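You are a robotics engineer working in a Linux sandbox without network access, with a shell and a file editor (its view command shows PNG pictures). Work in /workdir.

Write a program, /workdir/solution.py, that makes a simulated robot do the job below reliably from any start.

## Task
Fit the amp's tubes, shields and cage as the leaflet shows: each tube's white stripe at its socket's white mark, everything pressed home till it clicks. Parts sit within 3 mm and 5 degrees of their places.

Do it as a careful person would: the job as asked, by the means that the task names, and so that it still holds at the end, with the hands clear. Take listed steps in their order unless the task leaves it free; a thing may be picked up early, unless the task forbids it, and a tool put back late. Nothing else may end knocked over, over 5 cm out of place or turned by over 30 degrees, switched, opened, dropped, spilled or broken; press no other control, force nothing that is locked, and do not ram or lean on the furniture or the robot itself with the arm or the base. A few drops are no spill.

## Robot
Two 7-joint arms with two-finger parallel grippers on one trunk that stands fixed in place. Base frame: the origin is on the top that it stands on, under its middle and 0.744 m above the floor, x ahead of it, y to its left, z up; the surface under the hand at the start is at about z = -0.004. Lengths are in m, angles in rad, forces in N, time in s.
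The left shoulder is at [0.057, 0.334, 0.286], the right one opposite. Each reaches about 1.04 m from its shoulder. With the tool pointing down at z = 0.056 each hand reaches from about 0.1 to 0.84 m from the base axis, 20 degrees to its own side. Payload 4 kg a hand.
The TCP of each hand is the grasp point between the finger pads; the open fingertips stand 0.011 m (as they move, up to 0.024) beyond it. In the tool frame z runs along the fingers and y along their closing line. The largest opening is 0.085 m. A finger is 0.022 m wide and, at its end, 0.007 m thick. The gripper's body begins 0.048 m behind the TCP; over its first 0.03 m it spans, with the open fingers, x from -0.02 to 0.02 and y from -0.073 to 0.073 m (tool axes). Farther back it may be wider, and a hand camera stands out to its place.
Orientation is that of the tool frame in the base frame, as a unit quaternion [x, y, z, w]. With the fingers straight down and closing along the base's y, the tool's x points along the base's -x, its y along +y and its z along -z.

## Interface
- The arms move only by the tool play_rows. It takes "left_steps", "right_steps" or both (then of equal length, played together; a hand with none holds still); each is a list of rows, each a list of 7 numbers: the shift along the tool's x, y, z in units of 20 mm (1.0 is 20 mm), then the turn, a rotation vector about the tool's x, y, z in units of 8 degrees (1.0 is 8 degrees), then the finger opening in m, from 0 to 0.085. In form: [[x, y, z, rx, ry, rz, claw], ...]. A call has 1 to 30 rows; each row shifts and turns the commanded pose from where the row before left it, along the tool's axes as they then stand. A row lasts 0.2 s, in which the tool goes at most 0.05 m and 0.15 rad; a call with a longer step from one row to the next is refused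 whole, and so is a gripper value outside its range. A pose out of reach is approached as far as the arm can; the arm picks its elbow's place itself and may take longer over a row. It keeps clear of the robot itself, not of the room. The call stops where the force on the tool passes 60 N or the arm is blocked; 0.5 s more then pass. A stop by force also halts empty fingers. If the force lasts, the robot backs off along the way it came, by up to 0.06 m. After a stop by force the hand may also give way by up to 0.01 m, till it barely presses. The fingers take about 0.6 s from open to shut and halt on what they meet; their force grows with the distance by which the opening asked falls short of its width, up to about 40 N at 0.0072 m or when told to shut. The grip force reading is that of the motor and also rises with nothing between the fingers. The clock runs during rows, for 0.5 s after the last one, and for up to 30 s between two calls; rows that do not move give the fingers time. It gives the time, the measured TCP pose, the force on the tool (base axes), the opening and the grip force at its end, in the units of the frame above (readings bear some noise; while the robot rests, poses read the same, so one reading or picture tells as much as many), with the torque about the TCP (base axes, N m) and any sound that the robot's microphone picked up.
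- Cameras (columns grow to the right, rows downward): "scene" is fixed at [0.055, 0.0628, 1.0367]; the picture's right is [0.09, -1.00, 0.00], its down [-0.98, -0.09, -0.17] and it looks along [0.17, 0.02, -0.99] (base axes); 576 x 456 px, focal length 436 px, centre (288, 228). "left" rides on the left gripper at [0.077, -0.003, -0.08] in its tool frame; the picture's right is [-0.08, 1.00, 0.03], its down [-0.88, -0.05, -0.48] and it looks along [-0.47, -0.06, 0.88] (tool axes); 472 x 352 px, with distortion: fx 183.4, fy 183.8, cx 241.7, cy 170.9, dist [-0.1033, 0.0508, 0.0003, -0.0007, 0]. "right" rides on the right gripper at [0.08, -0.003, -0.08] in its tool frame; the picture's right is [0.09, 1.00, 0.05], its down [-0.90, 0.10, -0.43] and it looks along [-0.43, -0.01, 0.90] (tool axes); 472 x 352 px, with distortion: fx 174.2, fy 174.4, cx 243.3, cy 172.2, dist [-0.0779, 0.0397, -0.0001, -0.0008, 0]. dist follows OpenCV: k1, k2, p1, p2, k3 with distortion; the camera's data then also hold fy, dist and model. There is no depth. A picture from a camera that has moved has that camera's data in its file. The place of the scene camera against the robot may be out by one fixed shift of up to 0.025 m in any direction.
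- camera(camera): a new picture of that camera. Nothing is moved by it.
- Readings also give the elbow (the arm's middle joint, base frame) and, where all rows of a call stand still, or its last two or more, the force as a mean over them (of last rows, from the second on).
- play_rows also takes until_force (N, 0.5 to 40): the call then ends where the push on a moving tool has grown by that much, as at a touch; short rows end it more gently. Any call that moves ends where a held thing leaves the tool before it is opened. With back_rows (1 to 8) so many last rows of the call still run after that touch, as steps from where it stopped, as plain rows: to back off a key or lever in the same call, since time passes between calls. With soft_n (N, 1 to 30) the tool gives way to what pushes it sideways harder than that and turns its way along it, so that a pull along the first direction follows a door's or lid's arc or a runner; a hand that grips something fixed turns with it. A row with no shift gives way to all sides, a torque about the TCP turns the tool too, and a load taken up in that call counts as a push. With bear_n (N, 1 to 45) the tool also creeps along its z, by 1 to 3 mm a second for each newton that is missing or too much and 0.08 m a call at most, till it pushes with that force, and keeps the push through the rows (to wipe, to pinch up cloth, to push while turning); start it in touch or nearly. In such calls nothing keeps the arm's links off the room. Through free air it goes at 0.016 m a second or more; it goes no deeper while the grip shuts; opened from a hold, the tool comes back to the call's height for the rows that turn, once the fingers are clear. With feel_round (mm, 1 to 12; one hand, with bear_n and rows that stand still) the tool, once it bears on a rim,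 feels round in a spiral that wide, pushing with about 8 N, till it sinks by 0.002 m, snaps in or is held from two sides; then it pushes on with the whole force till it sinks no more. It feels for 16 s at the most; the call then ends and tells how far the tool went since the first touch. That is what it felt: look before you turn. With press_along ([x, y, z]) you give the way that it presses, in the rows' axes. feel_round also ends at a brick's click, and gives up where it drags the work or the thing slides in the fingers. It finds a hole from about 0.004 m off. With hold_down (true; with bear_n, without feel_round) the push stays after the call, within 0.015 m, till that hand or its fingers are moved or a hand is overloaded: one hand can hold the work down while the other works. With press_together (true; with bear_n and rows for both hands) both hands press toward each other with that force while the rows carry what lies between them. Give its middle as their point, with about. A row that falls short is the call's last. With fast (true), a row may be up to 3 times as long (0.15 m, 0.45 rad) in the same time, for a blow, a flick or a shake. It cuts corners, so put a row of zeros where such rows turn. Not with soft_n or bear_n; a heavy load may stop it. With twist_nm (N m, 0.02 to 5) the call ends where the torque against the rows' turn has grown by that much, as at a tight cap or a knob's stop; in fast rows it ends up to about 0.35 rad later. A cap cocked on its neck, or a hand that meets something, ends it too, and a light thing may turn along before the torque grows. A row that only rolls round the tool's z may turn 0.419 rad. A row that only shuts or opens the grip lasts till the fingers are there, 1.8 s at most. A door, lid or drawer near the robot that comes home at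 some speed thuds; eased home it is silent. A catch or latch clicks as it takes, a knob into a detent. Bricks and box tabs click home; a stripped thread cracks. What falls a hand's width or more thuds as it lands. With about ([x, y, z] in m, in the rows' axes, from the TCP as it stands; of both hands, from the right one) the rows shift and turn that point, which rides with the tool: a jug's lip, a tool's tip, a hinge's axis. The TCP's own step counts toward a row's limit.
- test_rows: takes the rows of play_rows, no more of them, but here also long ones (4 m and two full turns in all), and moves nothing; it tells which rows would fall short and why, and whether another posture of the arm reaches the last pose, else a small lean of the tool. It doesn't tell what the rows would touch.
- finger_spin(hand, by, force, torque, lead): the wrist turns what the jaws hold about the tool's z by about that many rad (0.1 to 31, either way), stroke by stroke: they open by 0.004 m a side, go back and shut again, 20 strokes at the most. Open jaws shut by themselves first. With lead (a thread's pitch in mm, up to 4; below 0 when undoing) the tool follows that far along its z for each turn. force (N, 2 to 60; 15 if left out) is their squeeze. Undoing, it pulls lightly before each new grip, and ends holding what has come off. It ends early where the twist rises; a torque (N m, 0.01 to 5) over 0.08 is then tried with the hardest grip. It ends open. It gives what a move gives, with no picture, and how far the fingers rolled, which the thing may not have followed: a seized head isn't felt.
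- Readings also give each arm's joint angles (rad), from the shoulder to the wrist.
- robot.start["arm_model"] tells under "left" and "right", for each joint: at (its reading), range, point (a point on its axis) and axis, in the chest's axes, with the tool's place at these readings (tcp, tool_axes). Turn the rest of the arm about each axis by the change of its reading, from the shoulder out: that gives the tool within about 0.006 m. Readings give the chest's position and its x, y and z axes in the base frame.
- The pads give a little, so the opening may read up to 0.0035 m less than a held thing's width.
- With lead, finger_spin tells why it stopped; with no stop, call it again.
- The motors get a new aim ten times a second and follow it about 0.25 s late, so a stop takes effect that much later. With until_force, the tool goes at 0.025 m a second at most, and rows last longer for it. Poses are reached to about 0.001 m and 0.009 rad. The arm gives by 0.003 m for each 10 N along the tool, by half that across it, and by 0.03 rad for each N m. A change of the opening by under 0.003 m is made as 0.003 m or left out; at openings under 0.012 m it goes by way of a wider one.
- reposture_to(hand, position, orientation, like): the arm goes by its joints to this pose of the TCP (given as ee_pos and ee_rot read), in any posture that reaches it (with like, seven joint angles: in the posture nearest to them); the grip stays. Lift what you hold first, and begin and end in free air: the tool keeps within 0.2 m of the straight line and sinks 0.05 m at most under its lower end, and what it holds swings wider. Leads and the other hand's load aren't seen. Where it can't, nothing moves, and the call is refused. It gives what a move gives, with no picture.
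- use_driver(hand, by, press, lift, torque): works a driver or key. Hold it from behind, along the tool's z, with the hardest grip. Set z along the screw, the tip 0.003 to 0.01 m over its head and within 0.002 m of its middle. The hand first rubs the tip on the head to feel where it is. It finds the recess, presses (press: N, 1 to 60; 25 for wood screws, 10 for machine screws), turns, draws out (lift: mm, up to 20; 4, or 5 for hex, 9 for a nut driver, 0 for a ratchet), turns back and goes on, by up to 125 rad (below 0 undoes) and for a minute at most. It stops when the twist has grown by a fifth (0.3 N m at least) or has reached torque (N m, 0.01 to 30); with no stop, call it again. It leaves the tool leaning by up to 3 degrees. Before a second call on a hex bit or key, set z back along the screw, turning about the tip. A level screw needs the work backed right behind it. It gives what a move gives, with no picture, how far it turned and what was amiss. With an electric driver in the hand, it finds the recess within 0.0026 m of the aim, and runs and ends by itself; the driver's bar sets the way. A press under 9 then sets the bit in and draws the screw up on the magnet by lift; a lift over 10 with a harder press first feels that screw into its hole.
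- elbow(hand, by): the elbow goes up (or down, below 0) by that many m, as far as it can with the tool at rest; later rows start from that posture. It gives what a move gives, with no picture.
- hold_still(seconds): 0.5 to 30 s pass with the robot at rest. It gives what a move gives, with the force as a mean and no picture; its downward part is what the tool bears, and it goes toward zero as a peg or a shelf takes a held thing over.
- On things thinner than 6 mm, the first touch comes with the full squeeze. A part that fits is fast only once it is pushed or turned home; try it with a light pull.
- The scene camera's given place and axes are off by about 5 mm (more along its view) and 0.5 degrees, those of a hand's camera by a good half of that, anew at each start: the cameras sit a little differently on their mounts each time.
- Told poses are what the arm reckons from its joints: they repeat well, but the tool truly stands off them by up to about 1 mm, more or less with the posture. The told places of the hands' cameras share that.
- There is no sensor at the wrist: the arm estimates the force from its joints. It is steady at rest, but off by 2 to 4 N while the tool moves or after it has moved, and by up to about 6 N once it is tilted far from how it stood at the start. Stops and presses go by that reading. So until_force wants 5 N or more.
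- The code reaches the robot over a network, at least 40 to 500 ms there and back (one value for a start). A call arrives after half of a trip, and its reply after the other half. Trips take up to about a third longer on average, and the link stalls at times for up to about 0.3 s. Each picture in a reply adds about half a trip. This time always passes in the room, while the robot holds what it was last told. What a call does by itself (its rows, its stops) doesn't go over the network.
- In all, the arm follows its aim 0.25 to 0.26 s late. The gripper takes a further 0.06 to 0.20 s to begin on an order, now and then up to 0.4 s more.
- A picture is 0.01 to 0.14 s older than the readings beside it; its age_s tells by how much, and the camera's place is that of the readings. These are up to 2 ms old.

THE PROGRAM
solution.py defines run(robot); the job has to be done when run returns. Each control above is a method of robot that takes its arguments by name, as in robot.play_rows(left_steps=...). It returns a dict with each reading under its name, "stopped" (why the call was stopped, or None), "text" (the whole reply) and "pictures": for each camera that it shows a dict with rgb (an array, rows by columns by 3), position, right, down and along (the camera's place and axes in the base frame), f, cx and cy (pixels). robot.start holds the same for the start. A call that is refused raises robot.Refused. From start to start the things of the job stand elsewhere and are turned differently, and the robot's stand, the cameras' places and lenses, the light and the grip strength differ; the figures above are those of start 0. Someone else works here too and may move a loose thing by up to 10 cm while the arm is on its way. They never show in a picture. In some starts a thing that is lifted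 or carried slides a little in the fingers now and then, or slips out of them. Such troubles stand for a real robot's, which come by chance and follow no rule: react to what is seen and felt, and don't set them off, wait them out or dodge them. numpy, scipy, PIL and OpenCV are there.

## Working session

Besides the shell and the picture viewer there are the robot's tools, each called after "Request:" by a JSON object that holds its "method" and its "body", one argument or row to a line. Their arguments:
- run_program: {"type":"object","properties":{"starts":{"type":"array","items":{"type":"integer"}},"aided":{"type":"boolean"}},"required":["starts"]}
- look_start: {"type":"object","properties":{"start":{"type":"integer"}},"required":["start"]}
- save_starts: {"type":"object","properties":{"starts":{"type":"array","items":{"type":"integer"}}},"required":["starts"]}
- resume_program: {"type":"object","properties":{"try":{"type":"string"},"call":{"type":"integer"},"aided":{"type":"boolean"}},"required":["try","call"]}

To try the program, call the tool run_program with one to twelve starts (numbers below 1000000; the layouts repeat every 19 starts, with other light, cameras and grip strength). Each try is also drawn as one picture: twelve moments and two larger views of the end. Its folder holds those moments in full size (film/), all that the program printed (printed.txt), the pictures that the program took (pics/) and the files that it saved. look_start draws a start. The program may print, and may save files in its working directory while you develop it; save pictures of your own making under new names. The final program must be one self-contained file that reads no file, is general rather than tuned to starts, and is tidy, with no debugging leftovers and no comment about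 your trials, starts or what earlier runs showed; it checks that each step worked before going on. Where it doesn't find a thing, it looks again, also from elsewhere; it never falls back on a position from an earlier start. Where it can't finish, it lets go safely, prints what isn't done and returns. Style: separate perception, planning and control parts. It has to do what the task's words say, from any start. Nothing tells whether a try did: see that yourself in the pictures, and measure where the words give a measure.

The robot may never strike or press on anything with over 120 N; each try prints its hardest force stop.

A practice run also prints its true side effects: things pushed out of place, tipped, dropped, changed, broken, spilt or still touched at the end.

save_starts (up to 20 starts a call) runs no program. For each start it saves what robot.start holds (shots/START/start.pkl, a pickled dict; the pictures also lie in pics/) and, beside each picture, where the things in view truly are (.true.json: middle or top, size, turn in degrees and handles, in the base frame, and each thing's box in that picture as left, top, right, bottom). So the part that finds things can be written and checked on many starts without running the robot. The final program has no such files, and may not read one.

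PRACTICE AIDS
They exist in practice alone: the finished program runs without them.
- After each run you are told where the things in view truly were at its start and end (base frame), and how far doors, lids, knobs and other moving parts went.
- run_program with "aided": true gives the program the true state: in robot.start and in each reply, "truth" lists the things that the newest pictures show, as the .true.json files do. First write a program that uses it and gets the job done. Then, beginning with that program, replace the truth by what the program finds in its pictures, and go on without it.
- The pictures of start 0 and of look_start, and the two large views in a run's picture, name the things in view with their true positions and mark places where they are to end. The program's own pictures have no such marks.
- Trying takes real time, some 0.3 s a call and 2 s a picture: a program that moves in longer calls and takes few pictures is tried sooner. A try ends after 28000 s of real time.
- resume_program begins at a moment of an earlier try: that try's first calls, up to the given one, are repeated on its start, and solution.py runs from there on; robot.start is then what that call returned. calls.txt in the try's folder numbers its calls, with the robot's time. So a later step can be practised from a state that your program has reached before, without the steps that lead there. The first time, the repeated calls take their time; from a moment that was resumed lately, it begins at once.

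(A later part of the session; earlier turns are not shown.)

Request:
{"method": "run_program", "body": {
  "starts": [55,56,57,58,61,62,63,64,66,67,68,69],
  "aided": true
}}

```text
start 55: the program ran to its end; ended at 2059 s after 904 calls; force stops 0; side effects: none; picture: runs/023_start55/film.png
truly, at the start (base frame, m): preamp tube middle [0.146, 0.15, 0.008], turned 134.0 degrees; preamp tube middle [0.444, 0.197, 0.008], turned 160.0 degrees; power tube middle [0.31, 0.274, 0.009], turned -102.0 degrees; rectifier tube middle [0.25, 0.161, 0.009], turned -100.0 degrees; tube shield middle [0.177, -0.12, 0.012], turned 67.0 degrees; tube shield middle [0.051, -0.204, 0.012], turned 68.0 degrees; tube cage middle [0.3, -0.335, 0.019], turned 148.0 degrees; leaflet middle [0.577, -0.008, 0.129], turned -88.0 degrees; tube holder middle [0.306, 0.218, 0.004], turned -88.0 degrees; black tone knob middle [0.361, 0.35, 0.002], turned -82.0 degrees; amp chassis middle [0.344, -0.023, 0.056], turned -95.0 degrees; soapbar pickup middle [0.399, 0.448, 0.008], turned 17.0 degrees; gold volume knob middle [0.314, 0.389, 0.002], turned -132.0 degrees; black tone knob middle [0.262, 0.329, 0.002], turned -113.0 degrees; soapbar pickup middle [0.275, 0.472, 0.008], turned 3.0 degrees
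truly, at the end (base frame, m): preamp tube middle [0.325, 0.084, 0.09], turned -93.0 degrees; preamp tube middle [0.321, 0.023, 0.09], turned -94.0 degrees; power tube middle [0.314, -0.054, 0.099], turned -96.0 degrees; rectifier tube middle [0.31, -0.112, 0.102], turned -96.0 degrees; tube shield middle [0.325, 0.084, 0.092], turned -36.0 degrees; tube shield middle [0.321, 0.023, 0.092], turned 55.0 degrees; tube cage middle [0.312, -0.083, 0.107], turned -95.0 degrees; black tone knob middle [0.361, 0.35, 0.002], turned -82.0 degrees; gold volume knob middle [0.314, 0.389, 0.002], turned -132.0 degrees; soapbar pickup middle [0.275, 0.472, 0.008], turned 3.0 degrees; black tone knob middle [0.262, 0.329, 0.002], turned -113.0 degrees; gold volume knob middle [0.196, 0.34, 0.002], turned -73.0 degrees; soapbar pickup middle [0.185, 0.475, 0.008], turned -42.0 degrees; tube holder middle [0.279, 0.225, 0.004], turned -98.0 degrees
Setback: the preamp tube has slid in the fingers.
Setback: the preamp tube has slid in the fingers.
Setback: the rectifier has slid in the fingers.
All parts have clicked home.

start 56: the program ran to its end; ended at 2798 s after 1451 calls; force stops 0; side effects: none; picture: runs/023_start56/film.png
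truly, at the start (base frame, m): preamp tube middle [0.229, 0.214, 0.008], turned 64.0 degrees; preamp tube middle [0.464, 0.196, 0.008], turned -87.0 degrees; power tube middle [0.381, 0.253, 0.052], turned 55.0 degrees; rectifier tube middle [0.234, 0.113, 0.01], turned -26.0 degrees; tube shield middle [0.217, -0.161, 0.012], turned -89.0 degrees; tube shield middle [0.189, -0.325, 0.012], turned -10.0 degrees; tube cage middle [0.425, -0.34, 0.021], turned 83.0 degrees; amp chassis middle [0.364, 0.012, 0.062], turned -88.0 degrees; tube holder middle [0.349, 0.255, 0.004], turned -94.0 degrees; leaflet middle [0.624, 0.028, 0.115], turned -89.0 degrees; black tone knob middle [0.398, 0.373, 0.0], turned -77.0 degrees; black tone knob middle [0.287, 0.351, 0.0], turned -66.0 degrees; gold volume knob middle [0.339, 0.42, 0.0], turned -114.0 degrees; soapbar pickup middle [0.45, 0.51, 0.006], turned -42.0 degrees; soapbar pickup middle [0.282, 0.484, 0.006], turned -10.0 degrees
truly, at the end (base frame, m): preamp tube middle [0.333, 0.06, 0.099], turned -88.0 degrees; preamp tube middle [0.331, 0.127, 0.099], turned -90.0 degrees; power tube middle [0.336, -0.026, 0.109], turned -86.0 degrees; rectifier tube middle [0.338, -0.091, 0.113], turned -91.0 degrees; tube shield middle [0.333, 0.06, 0.102], turned 166.0 degrees; tube shield middle [0.331, 0.127, 0.102], turned -102.0 degrees; tube cage middle [0.337, -0.058, 0.117], turned 92.0 degrees; tube holder middle [0.358, 0.273, 0.004], turned -104.0 degrees; soapbar pickup middle [0.202, 0.484, 0.006], turned -14.0 degrees
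Setback: the preamp tube has slid in the fingers.
Setback: the preamp tube has slid in the fingers.
Setback: the preamp tube has slid in the fingers.
Setback: the preamp tube has slid in the fingers.
Setback: the preamp tube has to be gripped anew.
Setback: the preamp tube has slid in the fingers.
Setback: the preamp tube has to be gripped anew.
Setback: lifting the shield was stopped: stopped in row 6 (right hand): the held thing left the tool; the commanded pose is now the measured one.
The shield has slipped out of the right hand.
Setback: the left hand was stopped as it turned: stopped in row 5 (left hand): the held thing left the tool; the commanded pose is now the measured one.
The shield has slipped out of the left hand.
Setback: the cage has slid in the fingers.
Setback: the cage has slid in the fingers.
All parts have clicked home.

start 57: the program ran to its end; ended at 1856 s after 811 calls; force stops 0; side effects: none; picture: runs/023_start57/film.png
truly, at the start (base frame, m): preamp tube middle [0.183, 0.217, 0.01], turned -36.0 degrees; preamp tube middle [0.475, 0.298, 0.01], turned 171.0 degrees; power tube middle [0.383, 0.22, 0.011], turned -112.0 degrees; rectifier tube middle [0.305, 0.272, 0.052], turned 63.0 degrees; tube shield middle [0.223, -0.033, 0.014], turned 39.0 degrees; tube shield middle [0.166, -0.234, 0.014], turned -9.0 degrees; tube cage middle [0.417, -0.272, 0.021], turned 110.0 degrees; amp chassis middle [0.394, 0.014, 0.057], turned -90.0 degrees; leaflet middle [0.619, 0.025, 0.126], turned -90.0 degrees; black tone knob middle [0.437, 0.385, 0.004], turned -61.0 degrees; tube holder middle [0.332, 0.278, 0.007], turned -78.0 degrees; gold volume knob middle [0.343, 0.424, 0.004], turned -95.0 degrees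; black tone knob middle [0.288, 0.412, 0.004], turned -110.0 degrees; soapbar pickup middle [0.307, 0.501, 0.011], turned 13.0 degrees; soapbar pickup middle [0.376, 0.541, 0.011], turned 41.0 degrees; gold volume knob middle [0.194, 0.417, 0.004], turned -122.0 degrees
truly, at the end (base frame, m): preamp tube middle [0.368, 0.116, 0.09], turned -91.0 degrees; preamp tube middle [0.368, 0.056, 0.09], turned -91.0 degrees; power tube middle [0.368, -0.02, 0.099], turned -89.0 degrees; rectifier tube middle [0.369, -0.076, 0.102], turned -90.0 degrees; tube shield middle [0.368, 0.116, 0.092], turned 0.0 degrees; tube shield middle [0.368, 0.056, 0.092], turned -60.0 degrees; tube cage middle [0.368, -0.048, 0.106], turned -90.0 degrees; gold volume knob middle [0.343, 0.424, 0.004], turned -95.0 degrees; black tone knob middle [0.437, 0.385, 0.004], turned -61.0 degrees; black tone knob middle [0.288, 0.412, 0.004], turned -110.0 degrees; soapbar pickup middle [0.307, 0.501, 0.011], turned 13.0 degrees; soapbar pickup middle [0.376, 0.541, 0.011], turned 41.0 degrees; tube holder middle [0.332, 0.278, 0.007], turned -78.0 degrees; gold volume knob middle [0.194, 0.417, 0.004], turned -122.0 degrees; soapbar pickup middle [0.176, 0.515, 0.011], turned -21.0 degrees; patch plug middle [0.254, -0.618, 0.003], turned -84.0 degrees
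Setback: the left hand did not get its grip.
All parts have clicked home.

start 58: the program ran to its end; ended at 2349 s after 1207 calls; force stops 0; side effects: none; picture: runs/023_start58/film.png
truly, at the start (base frame, m): preamp tube middle [0.221, 0.23, 0.011], turned -82.0 degrees; preamp tube middle [0.537, 0.164, 0.011], turned -16.0 degrees; power tube middle [0.447, 0.203, 0.012], turned 43.0 degrees; rectifier tube middle [0.361, 0.193, 0.013], turned 87.0 degrees; tube shield middle [0.168, -0.172, 0.015], turned -83.0 degrees; tube shield middle [0.191, -0.298, 0.015], turned 30.0 degrees; tube cage middle [0.337, -0.325, 0.024], turned 167.0 degrees; leaflet middle [0.569, -0.163, 0.119], turned -97.0 degrees; tube holder middle [0.398, 0.124, 0.008], turned -87.0 degrees; black tone knob middle [0.495, 0.239, 0.004], turned -52.0 degrees; gold volume knob middle [0.364, 0.25, 0.004], turned -125.0 degrees; amp chassis middle [0.362, -0.094, 0.063], turned -96.0 degrees; black tone knob middle [0.34, 0.293, 0.004], turned -105.0 degrees; soapbar pickup middle [0.491, 0.354, 0.01], turned -50.0 degrees; soapbar pickup middle [0.407, 0.394, 0.01], turned -2.0 degrees; gold volume knob middle [0.231, 0.316, 0.004], turned -74.0 degrees
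truly, at the end (base frame, m): preamp tube middle [0.339, -0.045, 0.099], turned -94.0 degrees; preamp tube middle [0.345, 0.02, 0.099], turned -96.0 degrees; power tube middle [0.331, -0.127, 0.108], turned -95.0 degrees; rectifier tube middle [0.324, -0.188, 0.111], turned -98.0 degrees; tube shield middle [0.339, -0.045, 0.101], turned 0.0 degrees; tube shield middle [0.345, 0.02, 0.101], turned -6.0 degrees; tube cage middle [0.328, -0.157, 0.116], turned -95.0 degrees; soapbar pickup middle [0.407, 0.394, 0.01], turned -2.0 degrees; soapbar pickup middle [0.295, 0.411, 0.01], turned -26.0 degrees; soapbar pickup middle [0.491, 0.354, 0.01], turned -50.0 degrees; black tone knob middle [0.34, 0.293, 0.004], turned -105.0 degrees; gold volume knob middle [0.364, 0.25, 0.004], turned -125.0 degrees; gold volume knob middle [0.231, 0.316, 0.004], turned -74.0 degrees; black tone knob middle [0.495, 0.239, 0.004], turned -52.0 degrees; leaflet middle [0.569, -0.163, 0.119], turned -97.0 degrees; amp chassis middle [0.362, -0.094, 0.063], turned -96.0 degrees
Setback: the preamp tube has slid in the fingers.
Setback: the preamp tube has slid in the fingers.
Setback: the preamp tube has slid in the fingers.
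Setback: the preamp tube has slid in the fingers.
Setback: the preamp tube has to be gripped anew.
Setback: the preamp tube has slid in the fingers.
Setback: the right arm was stopped: stopped (right hand): the held thing left the tool; the commanded pose is now the measured one.
The shield has slipped out of the right hand.
Setback: the left arm was stopped: stopped (left hand): the held thing left the tool; the commanded pose is now the measured one.
The shield has slipped out of the left hand.
All parts have clicked home.

start 61: the program ran to its end; ended at 1556 s after 757 calls; force stops 0; side effects: none; picture: runs/023_start61/film.png
truly, at the start (base frame, m): preamp tube middle [0.224, 0.274, 0.012], turned -111.0 degrees; preamp tube middle [0.536, 0.215, 0.012], turned 101.0 degrees; power tube middle [0.421, 0.165, 0.013], turned 68.0 degrees; rectifier tube middle [0.289, 0.221, 0.056], turned -160.0 degrees; tube shield middle [0.104, -0.105, 0.016], turned -74.0 degrees; tube shield middle [0.112, -0.221, 0.016], turned 95.0 degrees; tube cage middle [0.336, -0.278, 0.024], turned 51.0 degrees; leaflet middle [0.554, -0.071, 0.129], turned -95.0 degrees; amp chassis middle [0.348, -0.033, 0.061], turned -95.0 degrees; gold volume knob middle [0.402, 0.286, 0.005], turned -63.0 degrees; tube holder middle [0.319, 0.219, 0.008], turned -94.0 degrees; black tone knob middle [0.476, 0.333, 0.005], turned -123.0 degrees; black tone knob middle [0.347, 0.364, 0.005], turned -92.0 degrees; soapbar pickup middle [0.451, 0.422, 0.012], turned -13.0 degrees; gold volume knob middle [0.296, 0.393, 0.005], turned -104.0 degrees; soapbar pickup middle [0.362, 0.46, 0.012], turned 4.0 degrees
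truly, at the end (base frame, m): preamp tube middle [0.325, 0.014, 0.096], turned -97.0 degrees; preamp tube middle [0.331, 0.077, 0.096], turned -97.0 degrees; power tube middle [0.317, -0.065, 0.105], turned -96.0 degrees; rectifier tube middle [0.312, -0.125, 0.109], turned -95.0 degrees; tube shield middle [0.331, 0.077, 0.098], turned -5.0 degrees; tube shield middle [0.325, 0.014, 0.098], turned 145.0 degrees; tube cage middle [0.315, -0.095, 0.113], turned -95.0 degrees; soapbar pickup middle [0.362, 0.46, 0.012], turned 4.0 degrees; soapbar pickup middle [0.451, 0.422, 0.012], turned -13.0 degrees; black tone knob middle [0.347, 0.364, 0.005], turned -92.0 degrees; gold volume knob middle [0.296, 0.393, 0.005], turned -104.0 degrees; gold volume knob middle [0.402, 0.286, 0.005], turned -63.0 degrees; black tone knob middle [0.476, 0.333, 0.005], turned -123.0 degrees; soapbar pickup middle [0.232, 0.463, 0.012], turned -18.0 degrees; tube holder middle [0.336, 0.211, 0.008], turned -84.0 degrees
All parts have clicked home.

start 62: the program ran to its end; ended at 2163 s after 1030 calls; force stops 0; side effects: none; picture: runs/023_start62/film.png
truly, at the start (base frame, m): preamp tube middle [0.167, 0.313, 0.008], turned -167.0 degrees; preamp tube middle [0.427, 0.369, 0.008], turned 90.0 degrees; power tube middle [0.395, 0.288, 0.048], turned 27.0 degrees; rectifier tube middle [0.314, 0.252, 0.01], turned 122.0 degrees; tube shield middle [0.183, -0.004, 0.012], turned -162.0 degrees; tube shield middle [0.257, -0.221, 0.012], turned -85.0 degrees; tube cage middle [0.409, -0.272, 0.02], turned -64.0 degrees; amp chassis middle [0.36, 0.007, 0.057], turned -92.0 degrees; tube holder middle [0.365, 0.293, 0.004], turned -100.0 degrees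; leaflet middle [0.594, 0.017, 0.123], turned -94.0 degrees; black tone knob middle [0.301, 0.379, 0.001], turned -72.0 degrees; black tone knob middle [0.408, 0.412, 0.001], turned -106.0 degrees; gold volume knob middle [0.344, 0.41, 0.001], turned -86.0 degrees; soapbar pickup middle [0.483, 0.473, 0.007], turned -31.0 degrees; soapbar pickup middle [0.354, 0.518, 0.007], turned 8.0 degrees; soapbar pickup middle [0.254, 0.498, 0.007], turned 12.0 degrees
truly, at the end (base frame, m): preamp tube middle [0.334, 0.052, 0.092], turned -92.0 degrees; preamp tube middle [0.335, 0.114, 0.092], turned -94.0 degrees; power tube middle [0.331, -0.027, 0.101], turned -91.0 degrees; rectifier tube middle [0.33, -0.087, 0.104], turned -87.0 degrees; tube shield middle [0.334, 0.052, 0.094], turned -25.0 degrees; tube shield middle [0.335, 0.114, 0.094], turned -18.0 degrees; tube cage middle [0.331, -0.057, 0.108], turned 88.0 degrees; black tone knob middle [0.408, 0.412, 0.001], turned -106.0 degrees; gold volume knob middle [0.344, 0.41, 0.001], turned -86.0 degrees; black tone knob middle [0.301, 0.379, 0.001], turned -72.0 degrees; tube holder middle [0.369, 0.31, 0.004], turned -99.0 degrees; soapbar pickup middle [0.354, 0.518, 0.007], turned 8.0 degrees; soapbar pickup middle [0.483, 0.473, 0.007], turned -31.0 degrees; soapbar pickup middle [0.254, 0.498, 0.007], turned 12.0 degrees; gold volume knob middle [0.202, 0.464, 0.001], turned -50.0 degrees
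Setback: the preamp tube has slid in the fingers.
Setback: the preamp tube has slid in the fingers.
Setback: the preamp tube has slid in the fingers.
Setback: the preamp tube is not seen well in the hand.
Setback: the preamp tube has slid in the fingers.
Setback: the preamp tube has to be gripped anew.
Setback: the cage has slid in the fingers.
All parts have clicked home.

start 63: the program ran to its end; ended at 182 s after 20 calls; force stops 0; side effects: none; picture: runs/023_start63/film.png
truly, at the start (base frame, m): preamp tube middle [0.138, 0.169, 0.014], turned -90.0 degrees; preamp tube middle [0.466, 0.252, 0.014], turned -115.0 degrees; power tube middle [0.384, 0.248, 0.015], turned -109.0 degrees; rectifier tube middle [0.276, 0.266, 0.015], turned -102.0 degrees; tube shield middle [0.189, -0.158, 0.018], turned 126.0 degrees; tube shield middle [0.042, -0.198, 0.018], turned 33.0 degrees; tube cage middle [0.373, -0.345, 0.026], turned 58.0 degrees; tube holder middle [0.345, 0.186, 0.01], turned -84.0 degrees; leaflet middle [0.597, -0.017, 0.127], turned -86.0 degrees; amp chassis middle [0.351, -0.03, 0.066], turned -86.0 degrees; black tone knob middle [0.434, 0.336, 0.007], turned -137.0 degrees; gold volume knob middle [0.331, 0.329, 0.007], turned -113.0 degrees; soapbar pickup middle [0.403, 0.437, 0.014], turned 49.0 degrees; black tone knob middle [0.215, 0.354, 0.007], turned -127.0 degrees
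truly, at the end (base frame, m): preamp tube middle [0.138, 0.169, 0.014], turned -90.0 degrees; preamp tube middle [0.466, 0.252, 0.014], turned -115.0 degrees; power tube middle [0.384, 0.248, 0.015], turned -109.0 degrees; rectifier tube middle [0.276, 0.266, 0.015], turned -102.0 degrees; tube shield middle [0.189, -0.158, 0.018], turned 126.0 degrees; tube shield middle [0.042, -0.198, 0.018], turned 33.0 degrees; tube cage middle [0.373, -0.345, 0.026], turned 58.0 degrees
Setback: the left arm can't get out of the way.
Setback: the left arm can't get out of the way.
Setback: the left arm can't get out of the way.
Setback: the left arm can't get out of the way.
Setback: the left arm can't get out of the way.
Setback: the left arm can't get out of the way.
Setback: the left arm can't get out of the way.
Not fitted: preamp tube, preamp tube, power tube, rectifier, shield, shield, cage

start 64: the program ran to its end; ended at 2993 s after 1305 calls; force stops 0; side effects: none; picture: runs/023_start64/film.png
truly, at the start (base frame, m): preamp tube middle [0.232, 0.268, 0.006], turned -106.0 degrees; preamp tube middle [0.465, 0.295, 0.006], turned -100.0 degrees; power tube middle [0.307, 0.197, 0.048], turned -11.0 degrees; rectifier tube middle [0.364, 0.304, 0.007], turned 104.0 degrees; tube shield middle [0.144, -0.082, 0.01], turned 34.0 degrees; tube shield middle [0.109, -0.218, 0.01], turned 175.0 degrees; tube cage middle [0.335, -0.296, 0.018], turned 42.0 degrees; leaflet middle [0.6, -0.039, 0.13], turned -93.0 degrees; amp chassis middle [0.349, -0.024, 0.057], turned -93.0 degrees; tube holder middle [0.277, 0.201, 0.002], turned -97.0 degrees; black tone knob middle [0.475, 0.359, -0.001], turned -130.0 degrees; gold volume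 knob middle [0.364, 0.356, -0.001], turned -93.0 degrees; black tone knob middle [0.288, 0.339, -0.001], turned -122.0 degrees; soapbar pickup middle [0.447, 0.422, 0.004], turned -44.0 degrees
truly, at the end (base frame, m): preamp tube middle [0.323, 0.024, 0.093], turned -96.0 degrees; preamp tube middle [0.327, 0.089, 0.093], turned -95.0 degrees; power tube middle [0.319, -0.058, 0.103], turned -93.0 degrees; rectifier tube middle [0.315, -0.12, 0.106], turned -92.0 degrees; tube shield middle [0.327, 0.089, 0.096], turned -19.0 degrees; tube shield middle [0.323, 0.024, 0.096], turned 9.0 degrees; tube cage middle [0.317, -0.089, 0.111], turned -94.0 degrees; soapbar pickup middle [0.34, 0.434, 0.004], turned -5.0 degrees; soapbar pickup middle [0.447, 0.422, 0.004], turned -44.0 degrees; gold volume knob middle [0.363, 0.361, -0.001], turned -95.0 degrees; black tone knob middle [0.475, 0.359, -0.001], turned -130.0 degrees; black tone knob middle [0.288, 0.339, -0.001], turned -122.0 degrees; gold volume knob middle [0.259, 0.389, -0.001], turned -139.0 degrees; soapbar pickup middle [0.24, 0.449, 0.004], turned -54.0 degrees; tube holder middle [0.276, 0.201, 0.002], turned -97.0 degrees
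Setback: the preamp tube has slid in the fingers.
Setback: the preamp tube does not go onto its seat.
Setback: the preamp tube has slid in the fingers.
Setback: the preamp tube has to be gripped anew.
Setback: the shield is not where it was expected.
Setback: the right hand can't get at the top of the cage.
Setback: the cage has slid in the fingers.
Setback: the cage has slid in the fingers.
Setback: the cage has to be gripped anew.
All parts have clicked home.

start 66: the program ran to its end; ended at 3071 s after 1525 calls; force stops 0; side effects: none; picture: runs/023_start66/film.png
truly, at the start (base frame, m): preamp tube middle [0.244, 0.241, 0.012], turned -5.0 degrees; preamp tube middle [0.487, 0.264, 0.012], turned -129.0 degrees; power tube middle [0.387, 0.295, 0.013], turned 67.0 degrees; rectifier tube middle [0.318, 0.191, 0.014], turned 111.0 degrees; tube shield middle [0.16, -0.181, 0.017], turned -105.0 degrees; tube shield middle [0.275, -0.209, 0.017], turned 98.0 degrees; tube cage middle [0.407, -0.286, 0.024], turned 164.0 degrees; amp chassis middle [0.37, 0.003, 0.062], turned -96.0 degrees; leaflet middle [0.617, -0.014, 0.126], turned -96.0 degrees; tube holder middle [0.383, 0.241, 0.009], turned -103.0 degrees; black tone knob middle [0.492, 0.322, 0.005], turned -117.0 degrees; gold volume knob middle [0.413, 0.368, 0.005], turned -105.0 degrees; black tone knob middle [0.349, 0.398, 0.005], turned -106.0 degrees
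truly, at the end (base frame, m): preamp tube middle [0.354, 0.114, 0.097], turned -96.0 degrees; preamp tube middle [0.347, 0.051, 0.097], turned -95.0 degrees; power tube middle [0.339, -0.029, 0.106], turned -96.0 degrees; rectifier tube middle [0.332, -0.088, 0.11], turned -96.0 degrees; tube shield middle [0.347, 0.051, 0.1], turned -6.0 degrees; tube shield middle [0.354, 0.114, 0.1], turned 2.0 degrees; tube cage middle [0.335, -0.058, 0.114], turned 83.0 degrees; black tone knob middle [0.349, 0.398, 0.005], turned -106.0 degrees; soapbar pickup middle [0.41, 0.467, 0.012], turned 2.0 degrees; gold volume knob middle [0.413, 0.368, 0.005], turned -105.0 degrees; soapbar pickup middle [0.324, 0.482, 0.012], turned -2.0 degrees; soapbar pickup middle [0.509, 0.445, 0.012], turned -4.0 degrees; black tone knob middle [0.492, 0.322, 0.005], turned -117.0 degrees; tube holder middle [0.383, 0.241, 0.009], turned -103.0 degrees; gold volume knob middle [0.222, 0.432, 0.005], turned -74.0 degrees
Setback: the preamp tube has slid in the fingers.
Setback: the preamp tube has slid in the fingers.
Setback: the power tube has slid in the fingers.
Setback: the rectifier has slid in the fingers.
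Setback: the rectifier has slid in the fingers.
Setback: the rectifier has slid in the fingers.
Setback: the rectifier has to be gripped anew.
Setback: the cage does not go onto its seat.
Setback: the cage has slid in the fingers.
Setback: the cage has to be gripped anew.
Setback: the cage has slid in the fingers.
Setback: the cage has slid in the fingers.
Setback: the cage has to be gripped anew.
Setback: the cage has slid in the fingers.
All parts have clicked home.

start 67: the program ran to its end; ended at 2979 s after 1448 calls; force stops 0; side effects: none; picture: runs/023_start67/film.png
truly, at the start (base frame, m): preamp tube middle [0.102, 0.191, 0.009], turned 156.0 degrees; preamp tube middle [0.366, 0.164, 0.009], turned 36.0 degrees; power tube middle [0.271, 0.29, 0.01], turned 82.0 degrees; rectifier tube middle [0.181, 0.272, 0.01], turned 109.0 degrees; tube shield middle [0.185, -0.2, 0.013], turned -115.0 degrees; tube shield middle [0.205, -0.339, 0.013], turned -7.0 degrees; tube cage middle [0.344, -0.279, 0.02], turned 166.0 degrees; leaflet middle [0.534, -0.057, 0.127], turned -85.0 degrees; amp chassis middle [0.312, -0.006, 0.058], turned -88.0 degrees; tube holder middle [0.242, 0.221, 0.005], turned -73.0 degrees; black tone knob middle [0.384, 0.374, 0.002], turned -99.0 degrees; gold volume knob middle [0.291, 0.338, 0.002], turned -126.0 degrees; black tone knob middle [0.243, 0.363, 0.002], turned -65.0 degrees; soapbar pickup middle [0.396, 0.467, 0.007], turned -37.0 degrees; soapbar pickup middle [0.27, 0.456, 0.007], turned 13.0 degrees; gold volume knob middle [0.174, 0.382, 0.002], turned -101.0 degrees
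truly, at the end (base frame, m): preamp tube middle [0.281, 0.101, 0.093], turned -89.0 degrees; preamp tube middle [0.283, 0.038, 0.093], turned -89.0 degrees; power tube middle [0.286, -0.041, 0.102], turned -88.0 degrees; rectifier tube middle [0.288, -0.101, 0.105], turned -88.0 degrees; tube shield middle [0.283, 0.038, 0.095], turned 122.0 degrees; tube shield middle [0.281, 0.101, 0.095], turned 152.0 degrees; tube cage middle [0.287, -0.071, 0.109], turned -89.0 degrees; soapbar pickup middle [0.396, 0.467, 0.007], turned -37.0 degrees; black tone knob middle [0.384, 0.374, 0.002], turned -99.0 degrees; soapbar pickup middle [0.27, 0.456, 0.007], turned 13.0 degrees; gold volume knob middle [0.291, 0.338, 0.002], turned -126.0 degrees; black tone knob middle [0.243, 0.363, 0.002], turned -65.0 degrees; gold volume knob middle [0.174, 0.382, 0.002], turned -101.0 degrees; tube holder middle [0.241, 0.221, 0.005], turned -73.0 degrees
Setback: the preamp tube has slid in the fingers.
Setback: the preamp tube has slid in the fingers.
Setback: the preamp tube has to be gripped anew.
Setback: the left hand did not get its grip.
Setback: the right hand can't get at the top of the preamp tube.
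Setback: the rectifier has slid in the fingers.
Setback: the shield has slid in the fingers.
Setback: the shield has slid in the fingers.
Setback: the shield has slid in the fingers.
Setback: the cage has slid in the fingers.
Setback: the cage has slid in the fingers.
Setback: the cage has slid in the fingers.
Setback: the cage has slid in the fingers.
Setback: the cage has to be gripped anew.
Setback: lifting the cage was stopped: stopped in row 5 (left hand): the held thing left the tool; the commanded pose is now the measured one.
The cage has slipped out of the left hand.
Setback: the cage has slid in the fingers.
All parts have clicked home.

start 68: the program ran to its end; ended at 3402 s after 1436 calls; force stops 0; side effects: gb tone0 was pushed out of place; picture: runs/023_start68/film.png
truly, at the start (base frame, m): preamp tube middle [0.278, 0.3, 0.009], turned 53.0 degrees; preamp tube middle [0.484, 0.276, 0.009], turned 161.0 degrees; power tube middle [0.377, 0.324, 0.01], turned -129.0 degrees; rectifier tube middle [0.317, 0.189, 0.011], turned -95.0 degrees; tube shield middle [0.216, -0.136, 0.034], turned -70.0 degrees; tube shield middle [0.214, -0.263, 0.014], turned -4.0 degrees; tube cage middle [0.443, -0.293, 0.022], turned 79.0 degrees; amp chassis middle [0.363, 0.005, 0.061], turned -88.0 degrees; leaflet middle [0.614, 0.014, 0.132], turned -88.0 degrees; tube holder middle [0.342, 0.24, 0.006], turned -88.0 degrees; black tone knob middle [0.3, 0.348, 0.002], turned -128.0 degrees; black tone knob middle [0.403, 0.387, 0.002], turned -88.0 degrees; gold volume knob middle [0.341, 0.385, 0.002], turned -88.0 degrees; soapbar pickup middle [0.402, 0.465, 0.008], turned 48.0 degrees; soapbar pickup middle [0.308, 0.459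, 0.008], turned 32.0 degrees; gold volume knob middle [0.174, 0.345, 0.002], turned -90.0 degrees
truly, at the end (base frame, m): preamp tube middle [0.331, 0.052, 0.098], turned -89.0 degrees; power tube middle [0.334, -0.032, 0.107], turned -86.0 degrees; rectifier tube middle [0.337, -0.094, 0.111], turned -89.0 degrees; tube shield middle [0.329, 0.117, 0.1], turned 172.0 degrees; tube shield middle [0.331, 0.052, 0.1], turned -28.0 degrees; tube cage middle [0.335, -0.063, 0.115], turned -88.0 degrees; soapbar pickup middle [0.402, 0.465, 0.008], turned 48.0 degrees; black tone knob middle [0.403, 0.387, 0.002], turned -88.0 degrees; gold volume knob middle [0.344, 0.385, 0.002], turned -88.0 degrees; black tone knob middle [0.332, 0.41, 0.002], turned -178.0 degrees; soapbar pickup middle [0.308, 0.459, 0.008], turned 32.0 degrees; tube holder middle [0.335, 0.256, 0.006], turned -108.0 degrees; soapbar pickup middle [0.207, 0.467, 0.008], turned -13.0 degrees; gold volume knob middle [0.174, 0.345, 0.002], turned -90.0 degrees
Setback: the right hand can't get at the top of the preamp tube.
Setback: the preamp tube has slid in the fingers.
Setback: the preamp tube has to be gripped anew.
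Setback: the preamp tube has slid in the fingers.
Setback: the preamp tube has slid in the fingers.
Setback: the preamp tube has slid in the fingers.
Setback: the preamp tube has to be gripped anew.
Setback: the power tube has slid in the fingers.
Setback: the cage has slid in the fingers.
Setback: the cage has slid in the fingers.
Setback: the cage has slid in the fingers.
Setback: the cage has slid in the fingers.
Setback: the cage has to be gripped anew.
Setback: the cage has slid in the fingers.
All parts have clicked home.

start 69: the program ran to its end; ended at 1979 s after 992 calls; force stops 0; side effects: none; picture: runs/023_start69/film.png
truly, at the start (base frame, m): preamp tube middle [0.164, 0.247, 0.008], turned -139.0 degrees; preamp tube middle [0.392, 0.31, 0.008], turned -108.0 degrees; power tube middle [0.328, 0.274, 0.048], turned -8.0 degrees; rectifier tube middle [0.274, 0.357, 0.009], turned 100.0 degrees; tube shield middle [0.094, -0.102, 0.012], turned 132.0 degrees; tube shield middle [0.185, -0.181, 0.012], turned -143.0 degrees; tube cage middle [0.379, -0.181, 0.02], turned 1.0 degrees; leaflet middle [0.579, -0.015, 0.128], turned -88.0 degrees; amp chassis middle [0.342, 0.047, 0.057], turned -85.0 degrees; tube holder middle [0.299, 0.277, 0.004], turned -98.0 degrees; gold volume knob middle [0.348, 0.397, 0.002], turned -56.0 degrees; black tone knob middle [0.376, 0.454, 0.002], turned -75.0 degrees; black tone knob middle [0.23, 0.412, 0.002], turned -78.0 degrees; soapbar pickup middle [0.261, 0.51, 0.007], turned -6.0 degrees; soapbar pickup middle [0.34, 0.538, 0.007], turned 23.0 degrees
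truly, at the end (base frame, m): preamp tube middle [0.306, 0.149, 0.091], turned -84.0 degrees; preamp tube middle [0.311, 0.087, 0.091], turned -84.0 degrees; power tube middle [0.317, 0.01, 0.1], turned -85.0 degrees; rectifier tube middle [0.322, -0.049, 0.103], turned -86.0 degrees; tube shield middle [0.311, 0.087, 0.093], turned -26.0 degrees; tube shield middle [0.306, 0.149, 0.093], turned -135.0 degrees; tube cage middle [0.319, -0.02, 0.107], turned -86.0 degrees; gold volume knob middle [0.348, 0.397, 0.002], turned -56.0 degrees; black tone knob middle [0.376, 0.454, 0.002], turned -75.0 degrees; soapbar pickup middle [0.34, 0.538, 0.007], turned 23.0 degrees; soapbar pickup middle [0.261, 0.51, 0.007], turned -6.0 degrees; black tone knob middle [0.23, 0.412, 0.002], turned -78.0 degrees; tube holder middle [0.297, 0.259, 0.004], turned -98.0 degrees; soapbar pickup middle [0.179, 0.542, 0.007], turned 7.0 degrees; gold volume knob middle [0.134, 0.457, 0.002], turned -93.0 degrees
Setback: the preamp tube has slid in the fingers.
Setback: the rectifier has slid in the fingers.
Setback: the right arm was stopped: stopped (right hand): the held thing left the tool; the commanded pose is now the measured one.
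The cage has slipped out of the right hand.
Setback: the cage has slid in the fingers.
All parts have clicked home.
```

```bash
cd /workdir && wc -l src/*.py && ls runs | tail -30
```

```text
   145 src/a_head.py
   126 src/b_kit.py
   150 src/c_view.py
   158 src/cc_edges.py
   102 src/d_amp.py
   189 src/e_parts.py
   304 src/f_bench.py
    59 src/g_held.py
   106 src/m_arm.py
   252 src/n_world.py
   252 src/p_grasp.py
   125 src/q_shove.py
   137 src/r_body.py
   169 src/s_scout.py
   328 src/t_hands.py
    88 src/u_job.py
  2690 total
020_start12
020_start4
020_start5
020_start7
020_start9
021_start39
021_start40
021_start41
021_start44
021_start46
021_start47
021_start48
021_start49
021_start51
021_start52
021_start53
021_start54
022_start53
023_start55
023_start56
023_start57
023_start58
023_start61
023_start62
023_start63
023_start64
023_start66
023_start67
023_start68
023_start69
```

```bash
cd /workdir && cat runs/023_start63/printed.txt | head -40; cat runs/023_start63/calls.txt | cut -c1-200; sed 's/TRUTH.*//' runs/023_start63/log.txt | cut -c1-250 | head -40; ls runs/023_start63 runs/023_start63/n
```

```text
Setback: the left arm can't get out of the way.
Setback: the left arm can't get out of the way.
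Setback: the left arm can't get out of the way.
Setback: the left arm can't get out of the way.
Setback: the left arm can't get out of the way.
Setback: the left arm can't get out of the way.
Setback: the left arm can't get out of the way.
Not fitted: preamp tube, preamp tube, power tube, rectifier, shield, shield, cage
1 3.0 s reposture_to
2 6.6 s reposture_to
3 9.8 s reposture_to
4 10.1 s camera
5 13.5 s reposture_to
6 17.5 s reposture_to
7 22.2 s reposture_to
8 22.4 s camera
9 24.9 s reposture_to
10 28.1 s reposture_to
11 30.6 s reposture_to
12 33.9 s reposture_to
13 34.2 s camera
14 53.1 s play_rows
15 72.7 s play_rows
16 92.0 s play_rows
17 112.2 s play_rows
18 137.2 s play_rows
19 161.6 s play_rows
20 181.7 s play_rows
1 c0 t0 cpu0 r0 checkpoint  
2 c13 t34 cpu10 r29 setback  text=the left arm can't get out of the way
3 c14 t53 cpu19 r45 checkpoint  
4 c14 t53 cpu28 r56 setback  text=the left arm can't get out of the way
5 c15 t73 cpu37 r74 checkpoint  
6 c15 t73 cpu46 r85 setback  text=the left arm can't get out of the way
7 c16 t92 cpu55 r101 checkpoint  
8 c16 t92 cpu65 r114 setback  text=the left arm can't get out of the way
9 c17 t112 cpu74 r133 checkpoint  
10 c17 t112 cpu86 r173 setback  text=the left arm can't get out of the way
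11 c18 t137 cpu98 r243 checkpoint  
12 c18 t137 cpu109 r297 setback  text=the left arm can't get out of the way
13 c19 t162 cpu121 r345 checkpoint  
14 c19 t162 cpu131 r354 setback  text=the left arm can't get out of the way
runs/023_start63:
__pycache__
calls.txt
film
film.png
log.txt
n
pics
printed.txt
sol_copy.py
solution.py

runs/023_start63/n:
ck_0.pkl
ck_14.pkl
ck_15.pkl
ck_16.pkl
ck_17.pkl
ck_18.pkl
ck_19.pkl
```

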